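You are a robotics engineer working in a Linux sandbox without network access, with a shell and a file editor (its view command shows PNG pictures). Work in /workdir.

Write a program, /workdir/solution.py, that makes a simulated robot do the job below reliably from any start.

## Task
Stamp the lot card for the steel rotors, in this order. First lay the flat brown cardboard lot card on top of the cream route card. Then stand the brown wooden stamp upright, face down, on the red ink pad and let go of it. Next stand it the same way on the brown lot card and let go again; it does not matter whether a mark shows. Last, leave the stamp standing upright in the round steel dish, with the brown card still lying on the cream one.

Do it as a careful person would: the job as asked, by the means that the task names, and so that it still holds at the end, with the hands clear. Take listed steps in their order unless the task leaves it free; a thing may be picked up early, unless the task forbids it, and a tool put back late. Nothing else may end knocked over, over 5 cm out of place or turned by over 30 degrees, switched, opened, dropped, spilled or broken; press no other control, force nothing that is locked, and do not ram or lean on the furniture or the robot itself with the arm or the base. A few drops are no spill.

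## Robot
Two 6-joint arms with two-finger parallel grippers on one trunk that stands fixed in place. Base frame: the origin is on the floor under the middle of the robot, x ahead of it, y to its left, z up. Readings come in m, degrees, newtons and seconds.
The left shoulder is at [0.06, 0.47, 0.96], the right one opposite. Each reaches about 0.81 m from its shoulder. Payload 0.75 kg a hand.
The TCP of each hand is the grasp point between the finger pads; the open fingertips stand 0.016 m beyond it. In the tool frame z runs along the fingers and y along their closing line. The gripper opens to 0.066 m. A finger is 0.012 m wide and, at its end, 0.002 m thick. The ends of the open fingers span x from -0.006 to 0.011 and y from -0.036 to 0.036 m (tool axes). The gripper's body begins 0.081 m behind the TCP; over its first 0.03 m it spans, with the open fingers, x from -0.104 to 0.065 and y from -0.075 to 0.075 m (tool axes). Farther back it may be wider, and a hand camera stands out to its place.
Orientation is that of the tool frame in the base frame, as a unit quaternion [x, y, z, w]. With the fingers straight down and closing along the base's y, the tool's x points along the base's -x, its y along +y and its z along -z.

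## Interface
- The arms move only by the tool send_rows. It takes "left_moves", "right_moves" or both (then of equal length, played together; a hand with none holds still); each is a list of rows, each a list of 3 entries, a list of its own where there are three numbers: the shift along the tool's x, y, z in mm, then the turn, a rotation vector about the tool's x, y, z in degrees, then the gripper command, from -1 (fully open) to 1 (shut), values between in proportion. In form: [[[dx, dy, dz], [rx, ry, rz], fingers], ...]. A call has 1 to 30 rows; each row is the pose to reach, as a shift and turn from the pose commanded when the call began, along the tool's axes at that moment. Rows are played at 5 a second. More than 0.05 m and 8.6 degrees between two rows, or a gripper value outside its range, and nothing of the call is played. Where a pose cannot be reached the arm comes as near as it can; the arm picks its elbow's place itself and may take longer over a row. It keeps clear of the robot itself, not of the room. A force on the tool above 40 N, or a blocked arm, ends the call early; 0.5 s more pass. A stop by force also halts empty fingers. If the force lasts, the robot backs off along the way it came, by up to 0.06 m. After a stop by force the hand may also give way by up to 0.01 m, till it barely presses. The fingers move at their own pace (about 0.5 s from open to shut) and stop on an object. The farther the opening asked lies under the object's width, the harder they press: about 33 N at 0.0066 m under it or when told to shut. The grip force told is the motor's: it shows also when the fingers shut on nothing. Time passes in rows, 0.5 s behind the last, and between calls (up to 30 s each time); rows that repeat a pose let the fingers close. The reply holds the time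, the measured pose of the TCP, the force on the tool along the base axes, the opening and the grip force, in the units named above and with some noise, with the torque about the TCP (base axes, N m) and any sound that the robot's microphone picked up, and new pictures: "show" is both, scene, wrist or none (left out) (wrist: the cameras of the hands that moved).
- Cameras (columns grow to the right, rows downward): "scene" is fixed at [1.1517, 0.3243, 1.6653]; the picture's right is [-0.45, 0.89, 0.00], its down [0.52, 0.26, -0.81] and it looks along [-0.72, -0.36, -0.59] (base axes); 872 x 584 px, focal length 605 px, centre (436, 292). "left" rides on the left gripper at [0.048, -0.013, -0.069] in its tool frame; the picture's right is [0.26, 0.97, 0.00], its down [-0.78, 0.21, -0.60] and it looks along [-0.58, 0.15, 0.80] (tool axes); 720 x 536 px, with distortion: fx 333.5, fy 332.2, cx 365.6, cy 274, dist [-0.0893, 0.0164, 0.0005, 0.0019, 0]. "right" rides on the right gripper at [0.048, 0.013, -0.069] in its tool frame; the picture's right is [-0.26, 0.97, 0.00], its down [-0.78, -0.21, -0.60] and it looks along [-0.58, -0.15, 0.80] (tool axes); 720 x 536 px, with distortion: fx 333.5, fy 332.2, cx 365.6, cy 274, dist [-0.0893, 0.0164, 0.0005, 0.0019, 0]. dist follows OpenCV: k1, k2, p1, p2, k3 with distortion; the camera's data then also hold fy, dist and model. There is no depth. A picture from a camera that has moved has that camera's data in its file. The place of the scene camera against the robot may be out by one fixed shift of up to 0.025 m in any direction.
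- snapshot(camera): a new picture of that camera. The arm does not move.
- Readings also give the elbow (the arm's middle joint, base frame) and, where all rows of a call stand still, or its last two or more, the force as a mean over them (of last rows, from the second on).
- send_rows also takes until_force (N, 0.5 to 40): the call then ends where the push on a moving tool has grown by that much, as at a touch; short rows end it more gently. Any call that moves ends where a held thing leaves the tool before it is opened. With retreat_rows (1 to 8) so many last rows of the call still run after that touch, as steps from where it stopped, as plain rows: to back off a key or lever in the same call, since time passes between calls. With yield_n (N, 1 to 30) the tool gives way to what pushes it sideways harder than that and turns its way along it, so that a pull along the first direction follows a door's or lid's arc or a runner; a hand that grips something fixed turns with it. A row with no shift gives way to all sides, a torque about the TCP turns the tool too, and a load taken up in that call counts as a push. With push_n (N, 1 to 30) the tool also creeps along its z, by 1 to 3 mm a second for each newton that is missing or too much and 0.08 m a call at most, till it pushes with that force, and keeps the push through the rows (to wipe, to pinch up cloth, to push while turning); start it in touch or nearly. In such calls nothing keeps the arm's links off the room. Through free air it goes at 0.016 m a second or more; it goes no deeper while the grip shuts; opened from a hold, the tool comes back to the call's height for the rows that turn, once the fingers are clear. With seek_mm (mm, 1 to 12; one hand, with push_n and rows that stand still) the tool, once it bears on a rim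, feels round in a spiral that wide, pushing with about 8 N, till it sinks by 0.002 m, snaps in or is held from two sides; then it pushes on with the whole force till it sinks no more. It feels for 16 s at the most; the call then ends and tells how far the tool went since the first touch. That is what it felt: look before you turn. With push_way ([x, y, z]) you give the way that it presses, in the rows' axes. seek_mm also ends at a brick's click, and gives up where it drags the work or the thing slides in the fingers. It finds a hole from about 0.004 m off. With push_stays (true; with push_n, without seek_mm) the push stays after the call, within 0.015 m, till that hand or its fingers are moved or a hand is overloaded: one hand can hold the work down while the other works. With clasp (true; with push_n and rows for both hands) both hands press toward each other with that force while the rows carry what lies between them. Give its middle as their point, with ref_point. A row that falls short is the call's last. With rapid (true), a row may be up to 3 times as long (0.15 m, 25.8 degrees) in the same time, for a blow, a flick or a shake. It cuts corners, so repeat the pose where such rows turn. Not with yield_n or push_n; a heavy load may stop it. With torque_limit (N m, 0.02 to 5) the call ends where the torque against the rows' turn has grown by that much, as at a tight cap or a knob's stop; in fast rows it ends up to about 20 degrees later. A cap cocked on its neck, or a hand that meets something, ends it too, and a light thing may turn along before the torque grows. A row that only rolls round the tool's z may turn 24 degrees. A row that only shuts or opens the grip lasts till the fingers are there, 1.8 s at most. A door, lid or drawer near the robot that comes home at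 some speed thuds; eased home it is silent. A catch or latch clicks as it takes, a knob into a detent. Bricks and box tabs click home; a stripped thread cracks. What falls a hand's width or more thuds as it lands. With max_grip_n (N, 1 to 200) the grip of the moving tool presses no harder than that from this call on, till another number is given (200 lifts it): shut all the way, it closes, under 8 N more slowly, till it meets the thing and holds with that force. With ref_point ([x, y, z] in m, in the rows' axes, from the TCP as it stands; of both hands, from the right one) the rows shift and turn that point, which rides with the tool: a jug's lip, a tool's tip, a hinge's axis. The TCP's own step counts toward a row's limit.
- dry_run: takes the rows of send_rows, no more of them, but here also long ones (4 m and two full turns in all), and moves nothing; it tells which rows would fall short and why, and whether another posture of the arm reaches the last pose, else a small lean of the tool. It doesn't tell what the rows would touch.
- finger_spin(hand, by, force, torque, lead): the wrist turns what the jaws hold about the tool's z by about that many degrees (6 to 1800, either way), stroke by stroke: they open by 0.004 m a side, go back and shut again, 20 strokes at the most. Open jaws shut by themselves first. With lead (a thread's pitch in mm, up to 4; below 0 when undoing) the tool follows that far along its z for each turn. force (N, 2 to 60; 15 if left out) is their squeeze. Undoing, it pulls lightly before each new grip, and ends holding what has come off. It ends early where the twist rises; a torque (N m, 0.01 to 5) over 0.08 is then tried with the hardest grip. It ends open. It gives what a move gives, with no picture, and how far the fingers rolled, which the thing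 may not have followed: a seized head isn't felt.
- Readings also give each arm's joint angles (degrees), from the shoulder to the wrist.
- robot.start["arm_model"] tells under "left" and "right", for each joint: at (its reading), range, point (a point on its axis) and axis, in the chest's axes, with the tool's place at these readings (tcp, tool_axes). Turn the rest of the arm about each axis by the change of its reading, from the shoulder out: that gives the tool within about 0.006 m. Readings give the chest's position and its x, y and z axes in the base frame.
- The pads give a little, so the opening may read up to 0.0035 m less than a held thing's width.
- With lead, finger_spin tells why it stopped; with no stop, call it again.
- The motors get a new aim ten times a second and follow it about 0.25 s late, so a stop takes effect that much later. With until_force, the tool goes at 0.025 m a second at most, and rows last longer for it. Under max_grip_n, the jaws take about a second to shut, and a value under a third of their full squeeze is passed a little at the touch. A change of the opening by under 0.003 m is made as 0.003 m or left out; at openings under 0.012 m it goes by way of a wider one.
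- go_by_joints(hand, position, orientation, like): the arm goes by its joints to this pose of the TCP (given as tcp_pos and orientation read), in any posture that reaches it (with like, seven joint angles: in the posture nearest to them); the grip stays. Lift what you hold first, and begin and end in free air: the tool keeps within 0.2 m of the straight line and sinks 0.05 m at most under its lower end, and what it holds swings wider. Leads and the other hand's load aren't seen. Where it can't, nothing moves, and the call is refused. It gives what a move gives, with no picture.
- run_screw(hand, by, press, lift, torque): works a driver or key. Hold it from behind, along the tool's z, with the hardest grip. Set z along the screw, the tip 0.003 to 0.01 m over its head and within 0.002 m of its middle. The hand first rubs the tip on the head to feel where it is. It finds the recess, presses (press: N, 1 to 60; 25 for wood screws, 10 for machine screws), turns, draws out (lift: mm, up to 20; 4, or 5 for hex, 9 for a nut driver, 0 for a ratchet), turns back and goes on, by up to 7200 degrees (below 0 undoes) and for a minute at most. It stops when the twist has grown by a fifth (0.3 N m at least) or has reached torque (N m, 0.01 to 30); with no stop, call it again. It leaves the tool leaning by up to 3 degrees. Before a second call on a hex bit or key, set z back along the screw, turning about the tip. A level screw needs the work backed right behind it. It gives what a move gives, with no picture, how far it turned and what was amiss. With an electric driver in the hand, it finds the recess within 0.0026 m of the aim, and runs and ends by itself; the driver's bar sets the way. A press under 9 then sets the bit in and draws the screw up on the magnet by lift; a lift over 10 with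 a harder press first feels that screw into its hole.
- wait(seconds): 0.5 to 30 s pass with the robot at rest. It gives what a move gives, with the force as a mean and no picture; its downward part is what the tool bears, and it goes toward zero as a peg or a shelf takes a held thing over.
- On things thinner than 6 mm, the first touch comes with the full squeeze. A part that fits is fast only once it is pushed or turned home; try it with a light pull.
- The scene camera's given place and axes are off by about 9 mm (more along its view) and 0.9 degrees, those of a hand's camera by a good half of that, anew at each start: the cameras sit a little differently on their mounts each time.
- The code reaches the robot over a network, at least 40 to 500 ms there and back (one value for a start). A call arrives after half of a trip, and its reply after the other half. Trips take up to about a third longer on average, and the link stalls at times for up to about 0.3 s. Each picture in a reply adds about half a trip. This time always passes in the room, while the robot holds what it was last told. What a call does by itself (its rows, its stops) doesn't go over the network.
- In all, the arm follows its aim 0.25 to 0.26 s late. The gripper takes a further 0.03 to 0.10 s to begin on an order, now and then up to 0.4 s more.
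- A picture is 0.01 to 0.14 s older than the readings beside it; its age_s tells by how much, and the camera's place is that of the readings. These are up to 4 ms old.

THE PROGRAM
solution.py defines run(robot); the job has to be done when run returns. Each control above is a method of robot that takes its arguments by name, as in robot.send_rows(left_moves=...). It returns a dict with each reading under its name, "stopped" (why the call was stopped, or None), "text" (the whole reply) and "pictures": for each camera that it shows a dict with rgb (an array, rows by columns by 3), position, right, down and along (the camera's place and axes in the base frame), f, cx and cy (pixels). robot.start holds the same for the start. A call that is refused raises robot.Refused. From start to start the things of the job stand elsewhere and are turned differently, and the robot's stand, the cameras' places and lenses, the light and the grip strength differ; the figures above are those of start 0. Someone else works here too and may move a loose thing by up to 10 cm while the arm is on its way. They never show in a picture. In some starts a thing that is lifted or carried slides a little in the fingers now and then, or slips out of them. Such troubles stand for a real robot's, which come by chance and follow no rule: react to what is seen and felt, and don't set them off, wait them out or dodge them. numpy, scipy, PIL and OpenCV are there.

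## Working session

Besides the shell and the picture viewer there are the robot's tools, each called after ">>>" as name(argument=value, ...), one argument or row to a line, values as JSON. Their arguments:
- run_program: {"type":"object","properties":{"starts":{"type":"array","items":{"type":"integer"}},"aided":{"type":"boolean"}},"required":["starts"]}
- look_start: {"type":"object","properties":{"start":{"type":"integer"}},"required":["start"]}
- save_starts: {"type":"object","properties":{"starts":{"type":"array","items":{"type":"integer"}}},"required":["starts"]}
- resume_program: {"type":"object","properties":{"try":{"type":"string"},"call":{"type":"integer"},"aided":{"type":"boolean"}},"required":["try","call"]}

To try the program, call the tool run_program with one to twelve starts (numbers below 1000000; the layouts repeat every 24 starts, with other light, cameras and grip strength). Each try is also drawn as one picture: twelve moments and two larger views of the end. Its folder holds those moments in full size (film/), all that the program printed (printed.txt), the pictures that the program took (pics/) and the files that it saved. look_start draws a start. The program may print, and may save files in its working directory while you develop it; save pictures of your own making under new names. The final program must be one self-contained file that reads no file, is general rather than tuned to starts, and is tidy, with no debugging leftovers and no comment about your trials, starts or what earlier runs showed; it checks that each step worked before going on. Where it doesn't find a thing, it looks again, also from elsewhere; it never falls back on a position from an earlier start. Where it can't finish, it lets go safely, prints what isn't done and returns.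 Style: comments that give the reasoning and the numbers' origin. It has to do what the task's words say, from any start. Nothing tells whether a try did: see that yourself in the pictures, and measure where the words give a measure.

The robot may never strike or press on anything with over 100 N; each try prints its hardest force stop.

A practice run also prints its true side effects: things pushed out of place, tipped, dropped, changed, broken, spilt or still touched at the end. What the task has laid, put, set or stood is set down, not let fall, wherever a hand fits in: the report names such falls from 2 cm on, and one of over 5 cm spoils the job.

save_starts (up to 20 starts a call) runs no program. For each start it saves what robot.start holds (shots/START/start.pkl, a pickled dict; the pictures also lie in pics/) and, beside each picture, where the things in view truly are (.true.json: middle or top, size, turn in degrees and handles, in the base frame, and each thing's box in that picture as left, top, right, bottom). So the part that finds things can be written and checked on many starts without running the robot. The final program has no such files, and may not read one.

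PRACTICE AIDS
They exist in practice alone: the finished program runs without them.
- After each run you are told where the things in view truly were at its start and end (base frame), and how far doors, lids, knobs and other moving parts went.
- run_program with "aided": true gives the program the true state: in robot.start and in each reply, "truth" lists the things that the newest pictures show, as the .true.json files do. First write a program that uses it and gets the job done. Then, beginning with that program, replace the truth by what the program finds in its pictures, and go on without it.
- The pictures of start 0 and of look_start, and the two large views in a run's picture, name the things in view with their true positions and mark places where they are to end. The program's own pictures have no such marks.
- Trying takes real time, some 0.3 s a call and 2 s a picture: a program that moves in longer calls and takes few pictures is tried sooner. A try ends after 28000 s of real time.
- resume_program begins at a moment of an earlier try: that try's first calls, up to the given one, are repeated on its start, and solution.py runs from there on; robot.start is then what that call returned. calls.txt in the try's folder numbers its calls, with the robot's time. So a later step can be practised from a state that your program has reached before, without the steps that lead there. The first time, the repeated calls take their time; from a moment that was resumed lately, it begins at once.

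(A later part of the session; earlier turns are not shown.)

```bash
cd /workdir && ls && wc -l src/*.py && cat src/a_head.py src/b_arm.py src/c_view.py
```

```text
S.py
chk.py
col.py
dev.py
dl.py
dr.py
e1.py
e2.py
e3.py
e4.py
e5.py
e6.py
e7.py
e8.py
e9.py
ed.py
fing.py
fric.py
fric2.py
kin.py
meas.py
mk.sh
mont.py
ortho.py
pics
plan0.py
plt.py
pnp.py
runs
sh.py
shots
solution.py
src
src_018
start0
survey.py
t1.py
t2.py
t3.py
t4.py
t5.py
t6.py
t7.py
td.py
tt.py
v1.py
v10.py
v11.py
v12.py
v2.py
v3.py
v4.py
v5.py
v6.py
v7.py
v8.py
v9.py
xlib.py
   62 src/a_head.py
  110 src/b_arm.py
  125 src/c_view.py
  274 src/d_find.py
  130 src/e_hand.py
  254 src/f_card.py
  213 src/g_stamp.py
   25 src/h_run.py
 1193 total
"""Lay the lot card on the route card, ink the stamp, stamp the card, put the stamp in the dish."""
import copy
import itertools
from collections import namedtuple

import cv2
import numpy as np
from scipy.ndimage import binary_fill_holes, map_coordinates
from scipy.optimize import least_squares, minimize
from scipy.spatial.transform import Rotation

# Heights over the floor (m), measured in the pictures.
TABLE = 0.800
ROTOR_TOP = 1.018       # five rotors of 0.0436 m on the table
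UP = np.array([0.0, 0.0, 1.0])


class Trouble(Exception):
    """A step cannot be finished."""


def turn(vector):
    """Rotation matrix of a rotation vector in radians."""
    return cv2.Rodrigues(np.asarray(vector, float))[0]


def spin(degrees):
    """Rotation about the vertical."""
    return turn(np.radians(degrees) * UP)


def rotvec(matrix):
    return Rotation.from_matrix(matrix).as_rotvec()


def way(heading):
    """Level unit vector, heading in degrees from the base's x toward its y."""
    return spin(heading)[:, 0]


def heading_of(vector):
    return np.degrees(np.arctan2(vector[1], vector[0]))


def wrap(degrees, period=360.0):
    return (degrees + period / 2) % period - period / 2


def gap(a, b):
    """Distance of two points as seen from above."""
    return np.hypot(a[0] - b[0], a[1] - b[1])


def at_height(point, z):
    return np.array([point[0], point[1], z])


def tool_frame(heading, pitch, roll=0.0):
    """Tool axes with the fingers along a heading and pitched down; at roll 0 they close level."""
    return spin(heading) @ turn([0, np.radians(90 + pitch), 0]) @ spin(roll)


# ---------------------------------------------------------------------------------- the arms

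UPPER_ARM, FOREARM, HAND = 0.3058, 0.300, 0.200     # lengths between the axes of arm_model
FULL_OPENING = 0.066
# Joint limits of arm_model less a margin, with the shoulder and elbow counted from the straight
# arm (11.2 degrees off their readings). The elbow stays bent: from about 25 degrees down, the
# joints' friction alone reads as the 40 N that stop a move.
JOINT_MIN = np.array([-165, -85, 33, -165, 12, -165])
JOINT_MAX = np.array([165, 77, 155, 165, 122, 165])
LEAST_ELBOW = 28.0


class Arm:
    """One arm, moved in the poses that it reads and with its joints' lag made up for."""

    def __init__(self, robot, side):
        self.robot, self.side = robot, side
        self.shoulder = np.add(robot.start["chest position"],
                               robot.start["arm_model"][side]["point"][1])
        self.q = None
        self.read(robot.start)
        self.lag = np.zeros(6)          # commanded less measured joint angles
        self.opening = FULL_OPENING     # as commanded

    def read(self, reply):
        self.p = np.array(reply[self.side + "_tcp_pos"])
        self.R = Rotation.from_quat(reply[self.side + "_orientation"]).as_matrix()
        self.width = reply[self.side + "_gripper_width"]
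        self.q = self.joints(self.p, self.R)

    def joints(self, p, R, least_elbow=0.0):
        """Joint angles for a tool pose, elbow up; a pose out of reach is drawn toward the shoulder."""
        wrist = p - HAND * R[:, 2] - self.shoulder
        cosine = (wrist @ wrist - UPPER_ARM ** 2 - FOREARM ** 2) / (2 * UPPER_ARM * FOREARM)
        elbow = np.arccos(np.clip(cosine, -1, np.cos(np.radians(least_elbow))))
        lean = (np.arctan2(np.hypot(wrist[0], wrist[1]), wrist[2])
                - np.arctan2(FOREARM * np.sin(elbow), UPPER_ARM + FOREARM * np.cos(elbow)))
        swing = np.arctan2(wrist[1], wrist[0])
        W = (turn([0, 0, swing]) @ turn([0, lean + elbow, 0])).T @ R
        return np.degrees([swing, lean, elbow, np.arctan2(W[1, 2], W[0, 2]),
                           np.arccos(np.clip(W[2, 2], -1, 1)), np.arctan2(W[2, 1], -W[2, 0])])

    def pose(self, q):
        upper = spin(q[0]) @ turn([0, np.radians(q[1]), 0])
        fore = upper @ turn([0, np.radians(q[2]), 0])
        R = fore @ spin(q[3]) @ turn([0, np.radians(q[4]), 0]) @ spin(q[5])
        return self.shoulder + UPPER_ARM * upper[:, 2] + FOREARM * fore[:, 2] + HAND * R[:, 2], R

    def reaches(self, p, R):
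        q = self.joints(p, R)
        return bool(np.all(q > JOINT_MIN) and np.all(q < JOINT_MAX))

    @staticmethod
    def lag_band(q):
        """How far each joint trails its command going backward and forward (degrees, measured
        in free air). The shoulder's friction and sag grow with the wrist's distance."""
        out = (UPPER_ARM * np.sin(np.radians(q[1])) + FOREARM * np.sin(np.radians(q[1] + q[2])))
        return (np.array([-0.2, 0.2 - 5.2 * out, -0.65, -0.15, -0.35, -0.25]),
                np.array([0.2, 1.05 - 2.0 * out, 0.65, 0.15, 0.35, 0.25]))

    def play(self, path, touching=False, fixed_lag=None):
        """Pass through (position, axes, opening) samples, one a row. False if a stop ended it."""
        while path:
            q, lag = self.q, self.lag
            start = last = self.pose(q + lag)
            rows = []
            while path and len(rows) < 28:
                (p, R, self.opening), path = path[0], path[1:]
                goal = self.joints(p, R, LEAST_ELBOW)
                # A joint that turns back crosses its whole band within 0.4 degrees of travel.
                low, high = self.lag_band(goal) if fixed_lag is None else (fixed_lag, fixed_lag)
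                q, lag = goal, np.clip(lag + wrap(goal - q) * (high - low) / 0.4, low, high)
                aim = self.pose(q + lag)
                # Crossing the band can make a row too long for send_rows; it is then split.
                shift, twist = aim[0] - last[0], rotvec(last[1].T @ aim[1])
                parts = 1 + int(max(np.linalg.norm(shift) / 0.049, np.linalg.norm(twist) / 0.149))
                for k in np.arange(1, parts + 1) / parts:
                    rows.append([(1000 * start[1].T @ (last[0] + k * shift - start[0])).tolist(),
                                 np.degrees(rotvec(start[1].T @ last[1] @ turn(k * twist))).tolist(),
                                 float(1 - 2 * self.opening / FULL_OPENING)])
                last = aim
            reply = self.robot.send_rows(**{self.side + "_moves": rows})
            before = self.q
            self.read(reply)
            if reply["stopped"]:
                self.lag = np.zeros(6)      # a stop sets the command to the measured pose
                return False
            self.lag = wrap(q + lag - self.q)
            if not touching:
                # A joint that has slid freely stands at its band's edge, whatever was reckoned.
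                slid = np.abs(wrap(self.q - before)) > 0.5
                self.lag = np.where(slid, lag, np.clip(self.lag, *self.lag_band(self.q)))
        return True

    def line(self, p, R, opening, step, start=None):
        """Samples on the straight way to a pose, at most a step and 6 degrees apart."""
        p0, R0 = start or (self.p, self.R)
        twist = rotvec(R0.T @ R)
        n = 1 + int(max(np.linalg.norm(p - p0) / step, np.degrees(np.linalg.norm(twist)) / 6))
        return [(p0 + k * (p - p0), R0 @ turn(k * twist), opening) for k in np.arange(1, n + 1) / n]

    def move(self, p, R=None, opening=None, step=0.015):
        """Go straight to a pose. False if the hand did not get there."""
        return self.play(self.line(p, self.R if R is None else R,
                                   self.opening if opening is None else opening, step)) and self.at(p)

    def at(self, p):
        return np.linalg.norm(self.p - p) < 0.02    # in free air it ends within 0.008 m


# ---------------------------------------------------------------------------------- pictures

def box(x, y, z):
    """Corners of a box given by its three spans."""
    return np.array([[a, b, c] for a in x for b in y for c in z], float)


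def ring(radius, z, n=24):
    angle = np.arange(n) * 2 * np.pi / n
    return np.stack([radius * np.cos(angle), radius * np.sin(angle), np.full(n, z)], 1)


def disc(radius):
    return cv2.getStructuringElement(cv2.MORPH_ELLIPSE, (2 * radius + 1, 2 * radius + 1))


def grow(mask, radius):
    """Widen a mask by so many pixels, or narrow it if they are below 0."""
    change = cv2.dilate if radius > 0 else cv2.erode
    return change(mask.astype(np.uint8), disc(abs(int(radius)))) > 0


def sample(image, pixels):
    """Bilinear values of an image at (column, row) points."""
    return map_coordinates(image, [pixels[..., 1], pixels[..., 0]], float, order=1, mode="nearest")


def edge_distance(mask):
    """Distance in pixels from the border of a mask, below 0 inside it."""
    inside = cv2.distanceTransform(mask.astype(np.uint8), cv2.DIST_L2, 5)
    outside = cv2.distanceTransform((~mask).astype(np.uint8), cv2.DIST_L2, 5)
    return cv2.GaussianBlur(np.where(mask, 0.5 - inside, outside - 0.5).clip(-200, 200), (0, 0), 1)


class View:
    """A picture freed of distortion and colour cast, with the place of its camera."""

    def __init__(self, picture, tcp):
        rgb = np.asarray(picture["rgb"], np.uint8)
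        K = np.array([[picture["f"], 0, picture["cx"]],
                      [0, picture.get("fy", picture["f"]), picture["cy"]], [0, 0, 1.0]])
        border = 50         # room for what the barrel distortion had pulled into the picture
        self.K = K + [[0, 0, border], [0, 0, border], [0, 0, 0]]
        size = (rgb.shape[1] + 2 * border, rgb.shape[0] + 2 * border)
        u, v = cv2.initUndistortRectifyMap(K, np.array(picture.get("dist", [0.0] * 5), float),
                                           None, self.K, size, cv2.CV_32FC1)
        self.rgb = cv2.remap(rgb, u, v, cv2.INTER_CUBIC, borderMode=cv2.BORDER_REPLICATE)
        self.hidden = (u < 1) | (v < 1) | (u > rgb.shape[1] - 2) | (v > rgb.shape[0] - 2)
        self.origin = np.array(picture["position"], float)
        self.axes = np.array([picture["right"], picture["down"], picture["along"]], float).T
        self.tcp, self.lean, self.rise = tcp, np.eye(3), 0.0

        # Colour as log(red / green) and log(green / blue), which the brightness leaves alone.
        # Table, steel and fingers are grey and fill most of any picture, so they give the cast.
        smooth = cv2.GaussianBlur(self.rgb.astype(np.float32), (0, 0), 1.0)
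        self.bright = smooth.max(2)
        colour = -np.diff(np.log(smooth + 4), axis=2)
        greys, cast = colour[(self.bright > 40) & (self.bright < 250)][::20], np.zeros(2)
        for within in (0.3, 0.15, 0.08):
            near = greys[np.linalg.norm(greys - cast, axis=1) < within]
            cast = np.median(near, 0) if len(near) else cast
        self.red, self.yellow = np.moveaxis(colour - cast, 2, 0)
        self.hue = np.degrees(np.arctan2(self.yellow, self.red))
        self.strength = np.hypot(self.red, self.yellow) * (self.bright > 25)

    def corrected(self, tilt, rise):
        """The same picture from a hand that is truly tilted about its TCP and higher."""
        view = copy.copy(self)
        view.lean, view.rise = turn([tilt[0], tilt[1], 0]), rise
        view.origin = self.tcp + view.lean @ (self.origin - self.tcp) + rise * UP
        view.axes = view.lean @ self.axes
        return view

    def without(self, parts):
        """The same picture with these parts, and 7 pixels round them, counted as hidden."""
        view = copy.copy(self)
        view.hidden = self.hidden | grow(self.draw(parts), 7)
        return view

    def depths(self, points):
        return (points - self.origin) @ self.axes[:, 2]

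    def pixels(self, points):
        local = (points - self.origin) @ self.axes
        return (local[..., :2] / np.maximum(local[..., 2:], 1e-3) * np.diag(self.K)[:2]
                + self.K[:2, 2])

    def shows(self, points):
        """Which of the points lie in the picture and are not hidden by the hand."""
        pixels = self.pixels(points)
        return (self.depths(points) > 0.01) & (map_coordinates(
            self.hidden, [pixels[..., 1], pixels[..., 0]], order=0, cval=True) == 0)

    def plan(self, image, level):
        """An image of this view laid out on a level grid; also where the grid can be seen."""
        pixels = self.pixels(level).astype(np.float32)
        return cv2.remap(image.astype(np.float32), pixels, None, cv2.INTER_LINEAR), self.shows(level)

    def outlines(self, parts):
        """The outline of each part: a flat polygon as it is, a solid by its convex hull."""
        return [part if np.linalg.matrix_rank(part - part[0], 1e-6) < 3 else
                part[cv2.convexHull(self.pixels(part).astype(np.float32), returnPoints=False)[:, 0]]
                for part in parts]

    def draw(self, parts):
        mask = np.zeros(self.hidden.shape, np.uint8)
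        for outline in self.outlines(parts):
            corners = np.round(16 * self.pixels(outline).clip(-1e4, 1e4)).astype(np.int32)
            cv2.fillPoly(mask, [corners], 1, shift=4)
        return mask > 0

    def contour(self, parts, anywhere=False):
        """Points 3 pixels apart on the parts' common silhouette, where it can be seen."""
        points = []
        for outline in self.outlines(parts):
            closed = np.vstack([outline, outline[:1]])
            pixels = self.pixels(closed).clip(-2e3, 2e3)
            length = np.r_[0, np.cumsum(np.linalg.norm(np.diff(pixels, axis=0), axis=1))]
            steps = np.arange(0, length[-1], 3.0)
            points.append(np.stack([np.interp(steps, length, c) for c in closed.T], 1))
        points = np.vstack(points)
        inner = grow(self.draw(parts), -2).astype(np.float32)
        return points[(self.shows(points) | anywhere) & (sample(inner, self.pixels(points)) < 0.5)]
```

```bash
cd /workdir && cat src/d_find.py src/e_hand.py
```

```text
# ---------------------------------------------------------------------------------- the things

# Shapes in metres, measured in close pictures. Each has its origin in the middle of its foot and
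# its x along its long side.
CARD_THICKNESS, PAD_HEIGHT, DISH_HEIGHT = 0.003, 0.014, 0.042
CARD_OUTLINE = np.array([       # the long side toward -y is torn
    [-0.074, 0.048], [-0.048, 0.048], [-0.020, 0.0435], [0.073, 0.0425], [0.0745, -0.043],
    [0.060, -0.0445], [0.045, -0.0425], [0.026, -0.0465], [0.013, -0.044], [-0.006, -0.047],
    [-0.020, -0.045], [-0.036, -0.047], [-0.050, -0.053], [-0.067, -0.0545], [-0.067, -0.028],
    [-0.070, -0.016], [-0.0685, 0.007]])
CARD = [np.c_[CARD_OUTLINE, np.full(len(CARD_OUTLINE), CARD_THICKNESS)]]
PAD = [box([-0.05, 0.05], [-0.035, 0.035], [0, PAD_HEIGHT])]
PAD_OUTLINE = PAD[0][[0, 2, 6, 4], :2]
KNOB_RADIUS, KNOB_HEIGHT = 0.0137, 0.056     # the knob is widest here
KNOB_RINGS = [(0.0065, 0.040), (0.0108, 0.047), (0.0138, 0.054), (0.0124, 0.066), (0.0062, 0.070)]
HANDLE = [np.vstack([ring(r, z) for r, z in KNOB_RINGS]),
          np.vstack([ring(0.0054, 0.0175), ring(0.0064, 0.040)])]
STAMP_HULL = HANDLE + [np.vstack([ring(0.028, 0), ring(0.028, 0.019)])]     # however it is turned
DISH_RIM, DISH_FLOOR, ROTOR_RADIUS, BORE_RADIUS = 0.074, 0.066, 0.0405, 0.012     # radii
# The route card's print as (x from, x to, y from, y to, darkness): heading, steps, entries.
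ROUTE_ROWS = 0.026 - 0.0123 * np.arange(6)
ROUTE_PRINT = ([(-0.064, 0.001, 0.0365, 0.0435, 1.0), (0.009, 0.065, 0.0375, 0.0425, 1.0)]
               + [(-0.063, -0.018, y - 0.0025, y + 0.0025, 0.7) for y in ROUTE_ROWS]
               + [(-0.007, 0.014, y - 0.0025, y + 0.0025, 0.5) for y in ROUTE_ROWS[:5]])

# A thing that was found: the middle of its foot, its turn in degrees, how sure that is (0 to 1),
# and the view as corrected by it.
Found = namedtuple("Found", "p yaw score view")


def placed(shape, p, yaw):
    return [part @ spin(yaw).T + p for part in shape]


def depth_in(outline, thing, point):
    """How far a point lies inside a thing's outline, as seen from above."""
    local = 1000 * (point - thing.p) @ spin(thing.yaw)
    return cv2.pointPolygonTest(np.float32(1000 * outline), (local[0], local[1]), True) / 1000


def level_grid(centre, half, z, cell):
    """Points of a level grid round a centre; rows run along x and columns along y."""
    x, y = (c + np.arange(-int(h / cell), int(h / cell) + 1) * cell
            for c, h in zip(centre[:2], np.broadcast_to(half, 2)))
    return np.stack(np.broadcast_arrays(x[:, None], y, z), -1)


def correlate(image, kernel):
    return cv2.filter2D(image.astype(np.float32), -1, kernel.astype(np.float32),
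                        borderType=cv2.BORDER_CONSTANT)


def scan(view, image, patterns, centre, half, z, yaws, cell=0.004):
    """Where flat patterns, each a list of (polygon, value) pairs, together best match an image
    laid out at height z. Only what can be seen is compared; the less, the less a match counts."""
    radius = max(np.linalg.norm(polygon, axis=1).max() for polygon, _ in patterns[0]) + 0.012
    grid, n = level_grid(centre, np.add(half, radius), z, cell), int(radius / cell)
    plan, seen = view.plan(image, grid)
    plan, inside = plan * seen, disc(n)
    count = np.maximum(correlate(seen, inside), 1)
    total = correlate(plan, inside)
    spread = np.maximum(correlate(plan ** 2, inside) - total ** 2 / count, 0) + 1e-3 * count

    def match(pattern, yaw):
        fine = np.zeros((4 * (2 * n + 1),) * 2, np.float32)
        for polygon, value in pattern:
            corners = (polygon @ spin(yaw)[:2, :2].T / cell + n + 0.5) * 4 - 0.5
            cv2.fillPoly(fine, [np.round(corners[:, ::-1]).astype(np.int32)], value)
        kernel = cv2.GaussianBlur(cv2.resize(fine, inside.shape, interpolation=cv2.INTER_AREA),
                                  (0, 0), 0.8) * inside
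        weight = correlate(seen, kernel)
        own = np.maximum(correlate(seen, kernel ** 2) - weight ** 2 / count, 1e-3)
        return ((correlate(plan, kernel) - total * weight / count) / np.sqrt(spread * own)
                * np.sqrt(np.maximum(weight, 0) / kernel.sum()))[n:-n, n:-n]

    best = Found(centre, 0.0, -1.0, view)
    for yaw in yaws:
        score = np.mean([match(pattern, yaw) for pattern in patterns], 0)
        row, column = np.unravel_index(score.argmax(), score.shape)
        if score[row, column] > best.score:
            best = Found(grid[n + row, n + column], float(yaw), float(score[row, column]), view)
    return best


def fit(view, shape, mask, p, yaw, tilt_error=3.0, height_error=0.01):
    """Fit a shape that stands at a known height to the border of a mask.

    The hand's true tilt and height are fitted with it, held near their readings by the errors
    expected of them. The score is the share of the outline that lies on the border, times the
    share of the inside that the mask fills; it drops where much is hidden or far from expected."""
    edge, z = edge_distance(mask), p[2]
    unit = np.array([0.03, 0.03, 20.0, np.radians(tilt_error), np.radians(tilt_error), height_error])
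    first = np.array([p[0], p[1], yaw, 0, 0, 0])

    def state(x):
        x = first + x * unit
        return np.array([x[0], x[1], z]), x[2], view.corrected(x[3:5], x[5])

    def misfit(x, points, soft):
        p, yaw, seen = state(x)
        off = sample(edge, seen.pixels(points @ spin(yaw).T + p)) / soft
        # Far-off points lose their pull. Neighbours share their errors, so that the whole
        # outline counts as about 36 measurements.
        return np.r_[np.sign(off) * np.sqrt(np.log1p(off ** 2) * 36 / len(off)), x]

    x = np.zeros(6)
    for soft in (6.0, 2.5, 1.0, 1.0):
        p, yaw, seen = state(x)
        points = seen.contour(placed(shape, p, yaw))
        if len(points) < 12:
            return Found(p, yaw, 0.0, view)
        x = least_squares(misfit, x, args=((points - p) @ spin(yaw), soft), max_nfev=15).x
    p, yaw, seen = state(x)
    parts = placed(shape, p, yaw)
    points, inside = seen.contour(parts), seen.draw(parts) & ~view.hidden
    if len(points) < 12 or not inside.any():
        return Found(p, yaw, 0.0, view)
    on_border = np.mean(np.abs(sample(edge, seen.pixels(points))) < 1.5 + len(points) / 150)
    in_sight = min(1.0, 1.4 * len(points) / len(seen.contour(parts, anywhere=True)))
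    likely = np.exp(-0.5 * max(np.abs(x).max() - 2.5, 0) ** 2)
    return Found(p, yaw, float(on_border * mask[inside].mean() * in_sight * likely), seen)


def coloured(view, hues, strength):
    """Pixels within a span of hues, with specks taken off and holes (writing, glints) filled."""
    mask = (view.hue > hues[0]) & (view.hue < hues[1]) & (view.strength > strength)
    return binary_fill_holes(grow(grow(mask, -1), 1))


# Hues and strengths in all lights: pad -3 degrees and 0.86, knob 17 to 33 and 0.47, lot card 49
# (up to 83 where it is overexposed) and 0.30, stamp block and boxes 50 to 56 and 0.45.
def card_mask(view):
    mask = (view.hue > 36) & (view.hue < 100) & (view.strength > 0.17) & (view.yellow < 0.32)
    return binary_fill_holes(grow(grow(grow(mask, 1), -3), 2))


def find_slab(view, shape, outline, mask, centre, half, z, yaw, flips, errors):
    """A flat thing lying at height z, turned about as told or in any way. A part of a rectangle
    also matches it crosswise, so the best match of that kind is fitted too."""
    def rough(yaws):
        return scan(view, mask, [[(outline, 1.0)]], centre, half, z + shape[0][:, 2].mean(), yaws)

    first = rough(range(0, 180, 10) if yaw is None else yaw + np.arange(-15, 16, 5))
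    if first.score < 0.35:
        return None
    starts = [first] if yaw is not None else [first, rough(first.yaw + np.arange(50, 131, 10))]
    found = max((fit(view, shape, mask, at_height(start.p, z), start.yaw + flip, **errors)
                 for start in starts for flip in flips), key=lambda f: f.score)
    return found if found.score > 0.5 else None


def find_card(view, centre, half, z, yaw=None, **errors):
    flips = (0, 180) if yaw is None else (0,)
    return find_slab(view, CARD, CARD_OUTLINE, card_mask(view), centre, half, z, yaw, flips, errors)


def find_pad(view, centre, half, yaw=None, **errors):
    mask = coloured(view, (-20, 9), 0.25)
    return find_slab(view, PAD, PAD_OUTLINE, mask, centre, half, TABLE, yaw, (0,), errors)


def find_stamp(view, centre, half, z, **errors):
    """The stamp standing upright at height z, by its red-brown handle."""
    mask = coloured(view, (9, 38), 0.2)
    # The knob is the thickest part of the handle, so the deepest point of each patch is tried.
    depth = cv2.distanceTransform((mask & ~view.hidden).astype(np.uint8), cv2.DIST_L2, 5)
    count, labels = cv2.connectedComponents((depth > 3).astype(np.uint8))
    fits = []
    for label in range(1, count):
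        row, column = np.unravel_index((depth * (labels == label)).argmax(), depth.shape)
        ray = view.axes @ np.linalg.solve(view.K, [column, row, 1.0])
        by_size = KNOB_RADIUS * view.K[0, 0] / depth[row, column]
        by_height = (z + KNOB_HEIGHT - view.origin[2]) / min(ray[2], -0.01)
        if abs((by_size - by_height) * ray[2]) > 0.02 + 0.35 * by_size:
            continue
        # From afar the height tells the distance best, from near by the size.
        for knob in (view.origin + distance * ray for distance in (by_size, by_height)):
            if np.all(np.abs(knob[:2] - centre[:2]) < half):
                fits.append(fit(view, HANDLE, mask, at_height(knob, z), 0.0, **errors))
    found = max(fits, key=lambda f: f.score, default=None)
    return found if found and found.score > 0.5 else None


def find_route_card(view, centre, half):
    """The cream card can be as white as the table, so it is found by the layout of its print."""
    grey = cv2.GaussianBlur(view.rgb.astype(np.float32).mean(2), (0, 0), 0.7)
    stroke = 0.003 * view.K[0, 0] / max(view.origin[2] - TABLE, 0.1)    # pixels, at the most
    paper = cv2.morphologyEx(grey, cv2.MORPH_CLOSE, disc(int(stroke) + 1))
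    ink = cv2.GaussianBlur((1 - grey / (paper + 1)).clip(0, 0.4), (0, 0), 0.6 * stroke)
    # Dark and coloured things have fine dark lines of their own.
    bare = copy.copy(view)
    other = (paper < 0.55 * np.percentile(paper[~view.hidden], 85)) | (view.strength > 0.24)
    bare.hidden = view.hidden | grow(grow(other, -2), 6)
    # Any dark line passes for the heading, so the rows under it also have to match by themselves.
    whole = [(np.array([[a, c], [b, c], [b, d], [a, d]]), v) for a, b, c, d, v in ROUTE_PRINT]
    patterns = [whole, whole[2:]]
    rough = scan(bare, 8 * ink, patterns, centre, half, TABLE, range(0, 360, 8), 0.003)
    found = scan(bare, 8 * ink, patterns, rough.p, 0.015, TABLE, rough.yaw + np.arange(-8, 9, 2), 0.002)
    return found if found.score > 0.42 else None


def find_dish(view, centre, half, tilt_error=3.0, height_error=0.01):
    """Bare steel has no colour of its own; the dish is found by the circles of rim and floor."""
    grey = np.log(view.bright + 4)
    slope = np.gradient(grey, axis=1) + 1j * np.gradient(grey, axis=0)
    # Doubled angles make a dark and a bright side of an edge count alike.
    power = cv2.GaussianBlur(np.abs(slope).astype(np.float32) ** 2, (0, 0), 2) + 0.012 ** 2
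    edges = slope ** 2 / power * ~grow(view.hidden, 2)
    coarse, fine = ([cv2.GaussianBlur(np.float32(part), (0, 0), blur) for part in (edges.real, edges.imag)]
                    for blur in (3.0, 1.2))
    circles = np.array([ring(DISH_RIM, DISH_HEIGHT, 60), ring(DISH_FLOOR, 0.004, 60)])

    def match(seen, spots, field):
        """How well edges run along the circles. The floor shows only through the rim."""
        points = spots[..., None, None, :] + circles
        pixels = seen.pixels(points)
        along = (np.roll(pixels, 1, -2) - np.roll(pixels, -1, -2)) @ [1, 1j]
        across = -along ** 2 / (np.abs(along) ** 2 + 1e-9)
        value = sample(field[0], pixels) * across.real + sample(field[1], pixels) * across.imag
        sight = seen.origin - points
        through = circles + sight * (DISH_HEIGHT - circles[..., 2:]) / sight[..., 2:]
        shown = seen.shows(points) & (np.hypot(through[..., 0], through[..., 1]) < DISH_RIM + 1e-4)
        return (value * shown).sum((-1, -2)) / np.maximum(shown.sum((-1, -2)), 50)

    def best_spot(seen, p, half, cell):
        spots = level_grid(p, half, TABLE, cell).reshape(-1, 3)
        scores = match(seen, spots, coarse)
        return scores.max(), spots[scores.argmax()]

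    def state(x):
        """The hand's errors, and a shift from where the rough find then comes to lie."""
        seen = view.corrected(np.radians(tilt_error) * x[:2], height_error * x[2])
        line = seen.lean @ (rough + 0.02 * UP - view.origin)
        p = seen.origin + line * (TABLE + 0.02 - seen.origin[2]) / line[2]
        return seen, at_height(p[:2] + 0.005 * x[3:], TABLE)

    def doubt(x):
        return 0.004 * x[:3] @ x[:3]

    rough, starts = best_spot(view, centre, half, 0.006)[1], []
    for errors in itertools.product(range(-2, 3), range(-2, 3), range(-1, 2)):
        x = np.r_[errors, 0.0, 0.0]
        seen, p = state(x)
        score, spot = best_spot(seen, p, 0.016, 0.004)
        starts.append((score - 0.5 * doubt(x), np.r_[errors, (spot - p)[:2] / 0.005]))
    x = max(starts, key=lambda start: start[0])[1]
    best = minimize(lambda x: doubt(x) - match(*state(x), fine), x, method="Nelder-Mead",
                    options={"initial_simplex": x + 0.4 * np.eye(6, 5), "xatol": 0.05, "fatol": 1e-3})
    seen, p = state(best.x)
    return Found(p, 0.0, min(-best.fun, 1.0), seen) if -best.fun > 0.55 else None


def find_rotors(view, centre, half):
    """Middles of the rotor tops: a dark bore with bright steel on every side of it."""
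    cell, n = 0.002, 18
    x, y = np.mgrid[-n:n + 1, -n:n + 1] * cell
    grid = level_grid(centre, np.add(half, n * cell), ROTOR_TOP, cell)
    plan, seen = view.plan(np.log(view.bright + 10), grid)

    def mean(patch):
        count = correlate(seen, patch)
        return np.where(count > 0.5 * patch.sum(), correlate(plan * seen, patch) / (count + 1e-6), np.nan)

    # The gaps between the stacks are dark too, but they run out in dark lines, so the darkest of
    # 16 sectors is compared. Gaps then reach a contrast of 0.4, near bores 0.6 to 2.
    radius, sector = np.hypot(x, y), np.floor(np.arctan2(y, x) * 8 / np.pi) % 16
    face = (radius > BORE_RADIUS + 0.004) & (radius < BORE_RADIUS + 0.012)
    sides = np.array([mean(face & (sector == k)) for k in range(16)])
    bore = mean(radius < BORE_RADIUS - 0.001)
    contrast = np.where(np.isnan(sides).sum(0) < 5, np.fmin.reduce(sides) - bore, 0)
    contrast = cv2.GaussianBlur(np.nan_to_num(contrast), (0, 0), 1)
    return grid[(contrast > 0.55) & (contrast >= cv2.dilate(contrast, disc(int(0.06 / cell))))]


# ---------------------------------------------------------------------------------- the hands

OVER_ROTORS = ROTOR_TOP + 0.09      # TCP height at which the hand clears everything
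FINGERTIP = 0.016       # beyond the TCP
# Line of sight from the camera, in tool axes, into the half of the picture that has no fingers.
CLEAR_SIGHT = np.array([-0.25, 0.0, 0.97])
CAMERA = np.array([0.048, 0.0, -0.069])


def finger_shapes(opening, length):
    """Both fingers from their tips back, in tool axes; the wedge was fitted to their pictures."""
    return [np.vstack([box([-0.0034, 0.0062], side * (opening / 2 + np.array([0, 0.003])), [FINGERTIP]),
                       box([-0.0034 - 0.174 * length, 0.0062 + 0.213 * length],
                           side * (opening / 2 + np.array([0, 0.003 + 0.377 * length])),
                           [FINGERTIP - length])]) for side in (-1, 1)]


# Points of the open gripper in tool axes, as the other hand's camera measured it: fingers, rail,
# motor housing, camera stalk and wrist, each by its corners and the points midway between them.
GRIPPER = np.vstack([(part[:, None] + part).reshape(-1, 3) / 2 for part in (
    finger_shapes(FULL_OPENING, 0.097) + [box([-0.035, 0.035], [-0.075, 0.075], [-0.11, -0.081]),
                                          box([-0.115, -0.035], [-0.025, 0.025], [-0.14, -0.09]),
                                          box([0.03, 0.065], [-0.035, 0.035], [-0.11, -0.06]),
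                                          box([-0.035, 0.035], [-0.035, 0.035], [-0.23, -0.11])])])


class Hand(Arm):
    """An arm with its gripper and camera."""

    def __init__(self, robot, side):
        super().__init__(robot, side)
        self.mount = np.zeros(3)    # true less given place of the camera, in tool axes
        self.brightest = None
        self.held = []              # shape of what the fingers hold, in tool axes

    def look(self):
        return self.view(self.robot.snapshot(camera=self.side))

    def view(self, reply):
        """The view in a reply, with the fingers and what they hold marked as hidden."""
        view = View(reply["pictures"][self.side], self.p)
        view.origin = view.origin + self.R @ self.mount
        knuckles = [box([-0.022, 0.024], side * (self.width / 2 + np.array([0, 0.04])),
                        [-0.075, -0.04]) for side in (-1, 1)]
        parts = finger_shapes(self.width, 0.075) + knuckles + self.held
        return view.without([self.p + part @ self.R.T for part in parts])

    def calibrate(self, view):
        """Find the camera's place on its mount from the open fingertips in a new view.

        What has stayed dark in all such views so far is finger, whatever lay behind it."""
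        light = view.bright / np.percentile(view.bright, 90)
        self.brightest = light if self.brightest is None else np.maximum(self.brightest, light)
        edge = edge_distance(self.brightest < 0.62)
        fingers = [self.p + part @ self.R.T for part in finger_shapes(self.width, 0.05)]
        points = view.contour(fingers, anywhere=True)
        points = points[(points - self.p) @ self.R[:, 2] > -0.006]

        def misfit(mount):
            return sample(edge, view.pixels(points - ((mount - self.mount) @ self.R.T)[..., None, :]))

        steps = np.arange(-0.012, 0.0121, 0.002)    # three times the mounts' scatter
        tries = np.stack(np.meshgrid(steps, steps, steps), -1).reshape(-1, 3)
        first = tries[np.minimum(np.abs(misfit(tries)), 10).mean(1).argmin()]
        best = least_squares(misfit, first, x_scale=0.003, loss="cauchy")
        if np.median(np.abs(best.fun)) < 1.5:
            self.mount = best.x

    def bearing(self, point):
        """The heading from the shoulder to a point, along which the arm reaches farthest."""
        return heading_of(point - self.shoulder)

    def vantage(self, point, distance, pitch, heading, sight=CLEAR_SIGHT):
        """A pose that shows a point from so far, at this pitch or the steepest one in reach."""
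        for pitch in np.arange(pitch, 34, -5):
            R = tool_frame(heading, pitch)
            p = point - R @ (CAMERA + distance * sight)
            if self.reaches(p, R):
                break
        return p, R

    def travel(self, p, R, height, opening=None):
        """Go up to a height, across and down to a pose. False if the hand did not get there."""
        opening = self.opening if opening is None else opening
        path, start = [], (self.p, self.R)
        for goal in ((at_height(self.p, max(self.p[2], height)), self.R),
                     (at_height(p, max(p[2], height)), R), (p, R)):
            if np.linalg.norm(goal[0] - start[0]) > 0.002 or goal[1] is not start[1]:
                path, start = path + self.line(*goal, opening, 0.02, start), goal
        return self.play(path) and self.at(p)

    def survey(self, p, heading, pitch):
        """The view from a pose high over everything, with open fingers."""
        self.travel(np.array(p), tool_frame(heading, pitch), min(p[2], OVER_ROTORS), FULL_OPENING)
        view = self.look()
        self.calibrate(view)
        return view

    def park(self):
        """Out of the other arm's way and clear of everything."""
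        self.travel(np.array([0.30, 0.96 * self.shoulder[1], 1.17]), tool_frame(0, 90), OVER_ROTORS)

    def set_fingers(self, opening, rows):
        """Open or shut over so many rows and stand till the fingers are there. Commanded to the
        middle of their friction, the joints neither creep nor spring when a load comes off."""
        widths = list(np.linspace(self.width, opening, rows + 1)[1:]) + [opening] * 3
        return self.play([(self.p, self.R, width) for width in widths], touching=True,
                         fixed_lag=np.mean(self.lag_band(self.q), 0))

    def touch_down(self, p, R, doubt, press=0.0035):
        """Lower the hand onto something that it should meet at p, give or take the doubt.
        Gives the height at which the touch began, or None.

        The force readings are mostly friction, so a touch is told by the hand staying behind its
        aim by the press. 3.5 mm mean about 4 N; a joint that sticks can feign up to 4.5 mm."""
        if not self.move(p + doubt * UP, R, step=0.008):
            return None
        top, R, lag = self.p, self.R, self.lag
        least, free = 0.0, top[2]
        for z in np.arange(top[2] - 0.003, p[2] - doubt - 0.015, -0.003):
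            if not self.play([(at_height(top, z), R, self.opening)], touching=True, fixed_lag=lag):
                return None
            least = min(least, self.p[2] - z)
            if self.p[2] - z < least + 0.001:
                free = self.p[2]
            elif self.p[2] - z > least + press:
                return max(min(free, self.p[2] + 0.008), self.p[2])
        return None
```

```bash
cd /workdir && cat src/f_card.py
```

```text
# ---------------------------------------------------------------------------------- the lot card

CARD_HALF_WIDTH = 0.045
PINCH_DEPTH = 0.012     # of the TCP inside the card's edge
LAY_PITCH = 70.0        # any flatter, and the open gripper's rail would come near the table
# Poses (position, heading, pitch) from which the right hand's camera sweeps the table and the rotors.
ROUTE_SWEEP = [((0.33, -0.14, 1.10), 0, 90), ((0.33, -0.02, 1.10), 20, 85), ((0.42, -0.12, 1.11), 10, 80),
               ((0.28, -0.20, 1.11), 30, 90), ((0.38, 0.04, 1.10), 40, 70)]
ROTOR_SWEEP = [((0.48, -0.37, 1.20), 0, 55), ((0.48, -0.24, 1.20), 15, 55), ((0.48, -0.52, 1.20), -5, 55),
               ((0.56, -0.37, 1.22), 5, 45)]


class CardWork:
    """The lot card cannot be pinched off the rotors where it lies. It is dragged until it juts
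    out over their front row, taken by its faces, and lowered onto the route card."""

    def __init__(self, hand):
        self.hand = hand
        self.rotors = np.empty((0, 3))
        self.route = None       # the route card as last seen

    def seek_route_card(self):
        for pose in ROUTE_SWEEP:
            self.route = find_route_card(self.hand.survey(*pose), np.array([0.38, -0.08]), (0.16, 0.24))
            if self.route:
                return
        raise Trouble("the route card was not found")

    def seek_on_rotors(self):
        for pose in ROTOR_SWEEP:
            # From so far a fit cannot tell the hand's tilt.
            card = find_card(self.hand.survey(*pose), np.array([0.7, -0.37]), (0.2, 0.3), ROTOR_TOP,
                             tilt_error=1)
            if card:
                return card
        return None

    def study(self, guess):
        """Look at the card on the rotors and at the rotors in front of it."""
        hand, heading = self.hand, self.hand.bearing(guess)
        hand.travel(*hand.vantage(guess - 0.06 * way(heading), 0.28, 65, heading), OVER_ROTORS,
                    FULL_OPENING)
        card = find_card(hand.look(), guess, 0.16, ROTOR_TOP)
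        if card:
            # Rotors that the card now covers are kept, shifted as those are that both views show.
            seen = find_rotors(card.view, card.p, (0.2, 0.25))
            shifts = seen[:, None] - self.rotors
            same = np.linalg.norm(shifts, axis=2) < 0.03
            shift = np.median(shifts[same], 0) if same.any() else 0
            self.rotors = np.vstack([seen, self.rotors[~same.any(0)] + shift])
        return card

    def notches(self):
        """Between neighbours of the front row: the middle of their common tangent, over which
        the card would tip, and the level direction from there into the stack."""
        front = sorted((r for r in self.rotors if not any(
            other[0] < r[0] - 0.03 and abs(other[1] - r[1]) < 0.07 for other in self.rotors)),
            key=lambda r: r[1])
        for a, b in zip(front, front[1:]):
            inward = way(heading_of(b - a) - 90)
            if gap(a, b) < 2.5 * ROTOR_RADIUS and inward[0] > 0.8:
                yield (a + b) / 2 - ROTOR_RADIUS * inward, inward

    def facing(self, card):
        """The heading square to the card's long sides that lies nearest to the one the wrist
        likes: level fingers have to point well to the right of the arm's own direction."""
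        liked = self.hand.bearing(card.p) - 40
        return liked + wrap(card.yaw + 90 - liked, 180)

    def pinch_pose(self, centre, heading, room):
        """Where level fingers can take a card by its near side and keep so much room from the
        rotors: (position, axes, offset along the side), or None."""
        R = tool_frame(heading, 2, -90)
        for offset in (0.0, -0.01, 0.01, -0.02, 0.02):
            p = centre - (CARD_HALF_WIDTH - PINCH_DEPTH) * way(heading) + offset * way(heading + 90)
            low = GRIPPER[GRIPPER[:, 1] > -0.01] @ R.T + p
            if (np.linalg.norm((low[:, None] - self.rotors)[..., :2], axis=2).min() > ROTOR_RADIUS + room
                    and all(self.hand.reaches(p - back * way(heading) + up * UP, R)
                            for back, up in ((0, 0), (0.06, 0), (0.08, 0.09)))):
                return p, R, offset
        return None

    def plan_drag(self, card):
        """The least shift and twist after which the card can be pinched. Its middle stays
        14 mm behind the tipping line, which is three times the error of finding either."""
        plans = [(tangent + 0.014 * inward - card.p, twist)
                 for tangent, inward in self.notches() for twist in range(-90, 91, 10)]
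        plans.sort(key=lambda plan: np.linalg.norm(plan[0]) + 0.004 * abs(plan[1]))
        for shift, twist in plans:
            if self.pinch_pose(card.p + shift, self.facing(card) + twist, 0.014):
                return shift, twist
        raise Trouble("no place at the rotors' front where the lot card could be taken")

    def drag(self, card, shift, twist):
        """Set both fingertips on the card, which follows their rubber, and move them."""
        hand, heading = self.hand, self.hand.bearing(card.p)
        tip = np.array([0.006, 0, FINGERTIP])
        # Behind the middle the fingers cannot tip the card; nearer points serve to reach it.
        # Under 45 degrees the camera's stalk would touch.
        for ahead, pitch in ((0.010, 55), (0.010, 50), (-0.005, 50), (-0.02, 50), (-0.03, 45)):
            R = tool_frame(heading, pitch)
            offset = ahead * way(heading) + CARD_THICKNESS * UP - R @ tip
            if hand.reaches(card.p + offset + 0.01 * way(heading) + 0.02 * UP, R):
                break
        else:
            raise Trouble("the lot card is out of reach")
        hand.travel(card.p + offset - 0.10 * way(heading) + 0.08 * UP, R, card.p[2] + 0.09, 0.04)
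        near = find_card(hand.look(), card.p, 0.06, card.p[2])
        if near is None or gap(near.p, card.p) > 0.035:
            return
        p = near.p + offset - near.view.rise * UP
        hand.move(p + 0.03 * UP, R)
        if hand.touch_down(p, R, 0.012):
            # In short strokes, since the height that the arm reads changes with its posture.
            strokes = 1 + int(max(np.linalg.norm(shift) / 0.03, abs(twist) / 10))
            for k in np.arange(1, strokes + 1) / strokes:
                depth = hand.p[2] - 0.007
                if not hand.play(hand.line(at_height(p + k * shift, depth), spin(k * twist) @ R, 0.04,
                                           0.004, (at_height(hand.p, depth), hand.R)), touching=True):
                    break
        hand.move(hand.p + 0.04 * UP, step=0.008)

    def pinch(self, card, p, R, offset):
        """Take the jutting card by its faces. Gives its middle in tool axes and its turn about
        the tool's y, or None."""
        hand, facing = self.hand, self.facing(card)
        ahead, left = way(facing), way(facing + 90)
        # Heading first and pitch second keeps the wrist away from its straight posture.
        hand.travel(p - 0.07 * ahead + 0.12 * UP, tool_frame(facing, 55, -90), OVER_ROTORS, 0.0)
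        # The hand is off in another way in this posture, so it is aimed anew, from where the
        # card's left end shows. The card's seeming turn tells the error of the hand's heading.
        hand.move(p - 0.07 * ahead + 0.10 * UP, R)
        seen = find_card(hand.look(), card.p, 0.05, ROTOR_TOP, card.yaw, tilt_error=5)
        if seen is None:
            return None
        skew = wrap(card.yaw - seen.yaw)
        error = spin(skew) @ seen.view.lean
        centre = hand.p + spin(skew) @ (seen.p - hand.p) + (CARD_THICKNESS / 2 - seen.view.rise) * UP
        # A little high, the lower finger lifts the card; low, the upper one would tip it.
        p = centre - (CARD_HALF_WIDTH - PINCH_DEPTH) * ahead + offset * left + 0.003 * UP
        for askew in np.linspace(0, skew, 5):
            R = error.T @ tool_frame(facing + askew, 0, -90)
            if hand.reaches(p, R) and hand.reaches(p - 0.06 * ahead, R):
                break
        hand.move(p - 0.06 * ahead + 0.06 * UP, R, FULL_OPENING)
        if hand.move(p - 0.06 * ahead, R) and hand.move(p, R, step=0.006):
            hand.set_fingers(0.0, rows=8)
            if self.holding():
                return (centre - hand.p) @ (error @ hand.R) * [1, 0, 1], np.radians(askew)
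            hand.set_fingers(FULL_OPENING, rows=4)
        hand.move(p - 0.07 * ahead, R, step=0.008)
        hand.move(p - 0.07 * ahead + 0.12 * UP, R)
        return None

    def holding(self):
        return self.hand.width > 0.0007     # the 3 mm card reads about 2 mm, empty fingers 0

    def lay_pose(self, middle, skew):
        """The pose in which the held card's far edge stands on that of the route card."""
        route = self.route
        heading = float(np.clip(wrap(route.yaw + 90 - 10, 180) + 10, -15, 45))
        R = tool_frame(heading, LAY_PITCH, -90)
        edge = route.p + (CARD_HALF_WIDTH - 0.010) * way(heading)   # it slides on as it is laid
        turned = R @ turn([0, -skew, 0])
        return edge - CARD_HALF_WIDTH * R[:, 2] - turned @ middle, turned, heading

    def lay(self, middle, skew):
        """Carry the card to the route card and lay it down."""
        hand = self.hand
        hand.held = [box([-0.08, 0.08], [-0.004, 0.004], [-0.05, 0.05]) + middle]
        p, R, heading = self.lay_pose(middle, skew)
        # Level and low over the rotors until past their end; only there is it swung down.
        over = hand.p + 0.02 * UP + [0.03, 0, 0]
        past = np.array([over[0], max(over[1], p[1] - 0.08), over[2]])
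        if not (hand.move(hand.p + 0.02 * UP, step=0.006) and hand.move(over) and hand.move(past)
                and hand.move(at_height(p, over[2]), R) and hand.move(p + 0.10 * UP, R)):
            return
        for _ in range(2):
            seen = find_route_card(hand.look(), self.route.p, 0.14)
            if seen is None:
                raise Trouble("the route card is not to be seen")
            self.route = seen
            p, R, heading = self.lay_pose(middle, skew)
            if gap(p, hand.p) < 0.02 or not hand.move(p + 0.10 * UP, R):
                break
        touch = self.holding() and hand.move(p + 0.04 * UP, R) and hand.touch_down(p, R, 0.015)
        if not touch:
            return
        # The card leans back onto the lower finger as that opens, to asin(33 / 90) = 21 degrees
        # under its pitch. Its near edge is then lowered on the circle about the far one till the
        # fingertip is 10 mm over the table, and slides down the finger as that is drawn back.
        # The height that was felt and the one that was reckoned are about equally sure.
        p, ahead = at_height(hand.p, (touch + p[2]) / 2), way(heading)
        hand.set_fingers(FULL_OPENING, rows=12)
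        hand.held = []
        hand.move(p - 0.022 * ahead - 0.036 * UP, R, step=0.004)
        hand.move(p - 0.047 * ahead - 0.036 * UP, R, step=0.002)
        hand.move(p - 0.050 * ahead + 0.08 * UP, R, step=0.01)

    def take_from_rotors(self):
        """Drag the card until it can be pinched, and pinch it. Gives the grip, or None."""
        card = None
        for _ in range(10):
            card = card or self.seek_on_rotors()
            if card is None:
                return None
            card = self.study(card.p)
            if card is None:
                continue
            pose = self.pinch_pose(card.p, self.facing(card), 0.010)
            if pose:
                grip = self.pinch(card, *pose)
                if grip:
                    return grip
                continue
            # A long drag stops 25 mm short, to be looked at again before the edge. The card turns
            # by about two thirds of what the hand does.
            shift, twist = self.plan_drag(card)
            length = np.linalg.norm(shift)
            shift = shift * (1 - 0.025 / length if length > 0.05 else 1)
            self.drag(card, shift, np.clip(1.5 * twist, -30, 30))
            card = card._replace(p=card.p + shift)
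        raise Trouble("the lot card could not be taken from the rotors")

    def covered(self):
        """Whether the lot card lies on the route card."""
        hand = self.hand
        hand.travel(*hand.vantage(self.route.p, 0.25, 85, 30), OVER_ROTORS, FULL_OPENING)
        view = hand.look()
        card = find_card(view, self.route.p, 0.25, TABLE)
        if card is None:
            return False
        route = find_route_card(card.view.without(placed(CARD, card.p, card.yaw)), self.route.p, 0.14)
        if gap(card.p, (route or self.route).p) > (0.03 if route else 0.06):
            raise Trouble("off")
        return True

    def cover_route_card(self):
        if self.route is None:
            self.seek_route_card()
        elif self.covered():
            return
        for _ in range(3):
            grip = self.take_from_rotors()
            if grip:
                self.lay(*grip)
                if self.holding() and self.hand.held:
                    raise Trouble("stopped with card")
                self.hand.held = []
            if self.covered():
                return
        raise Trouble("the lot card would not go onto the route card")
```

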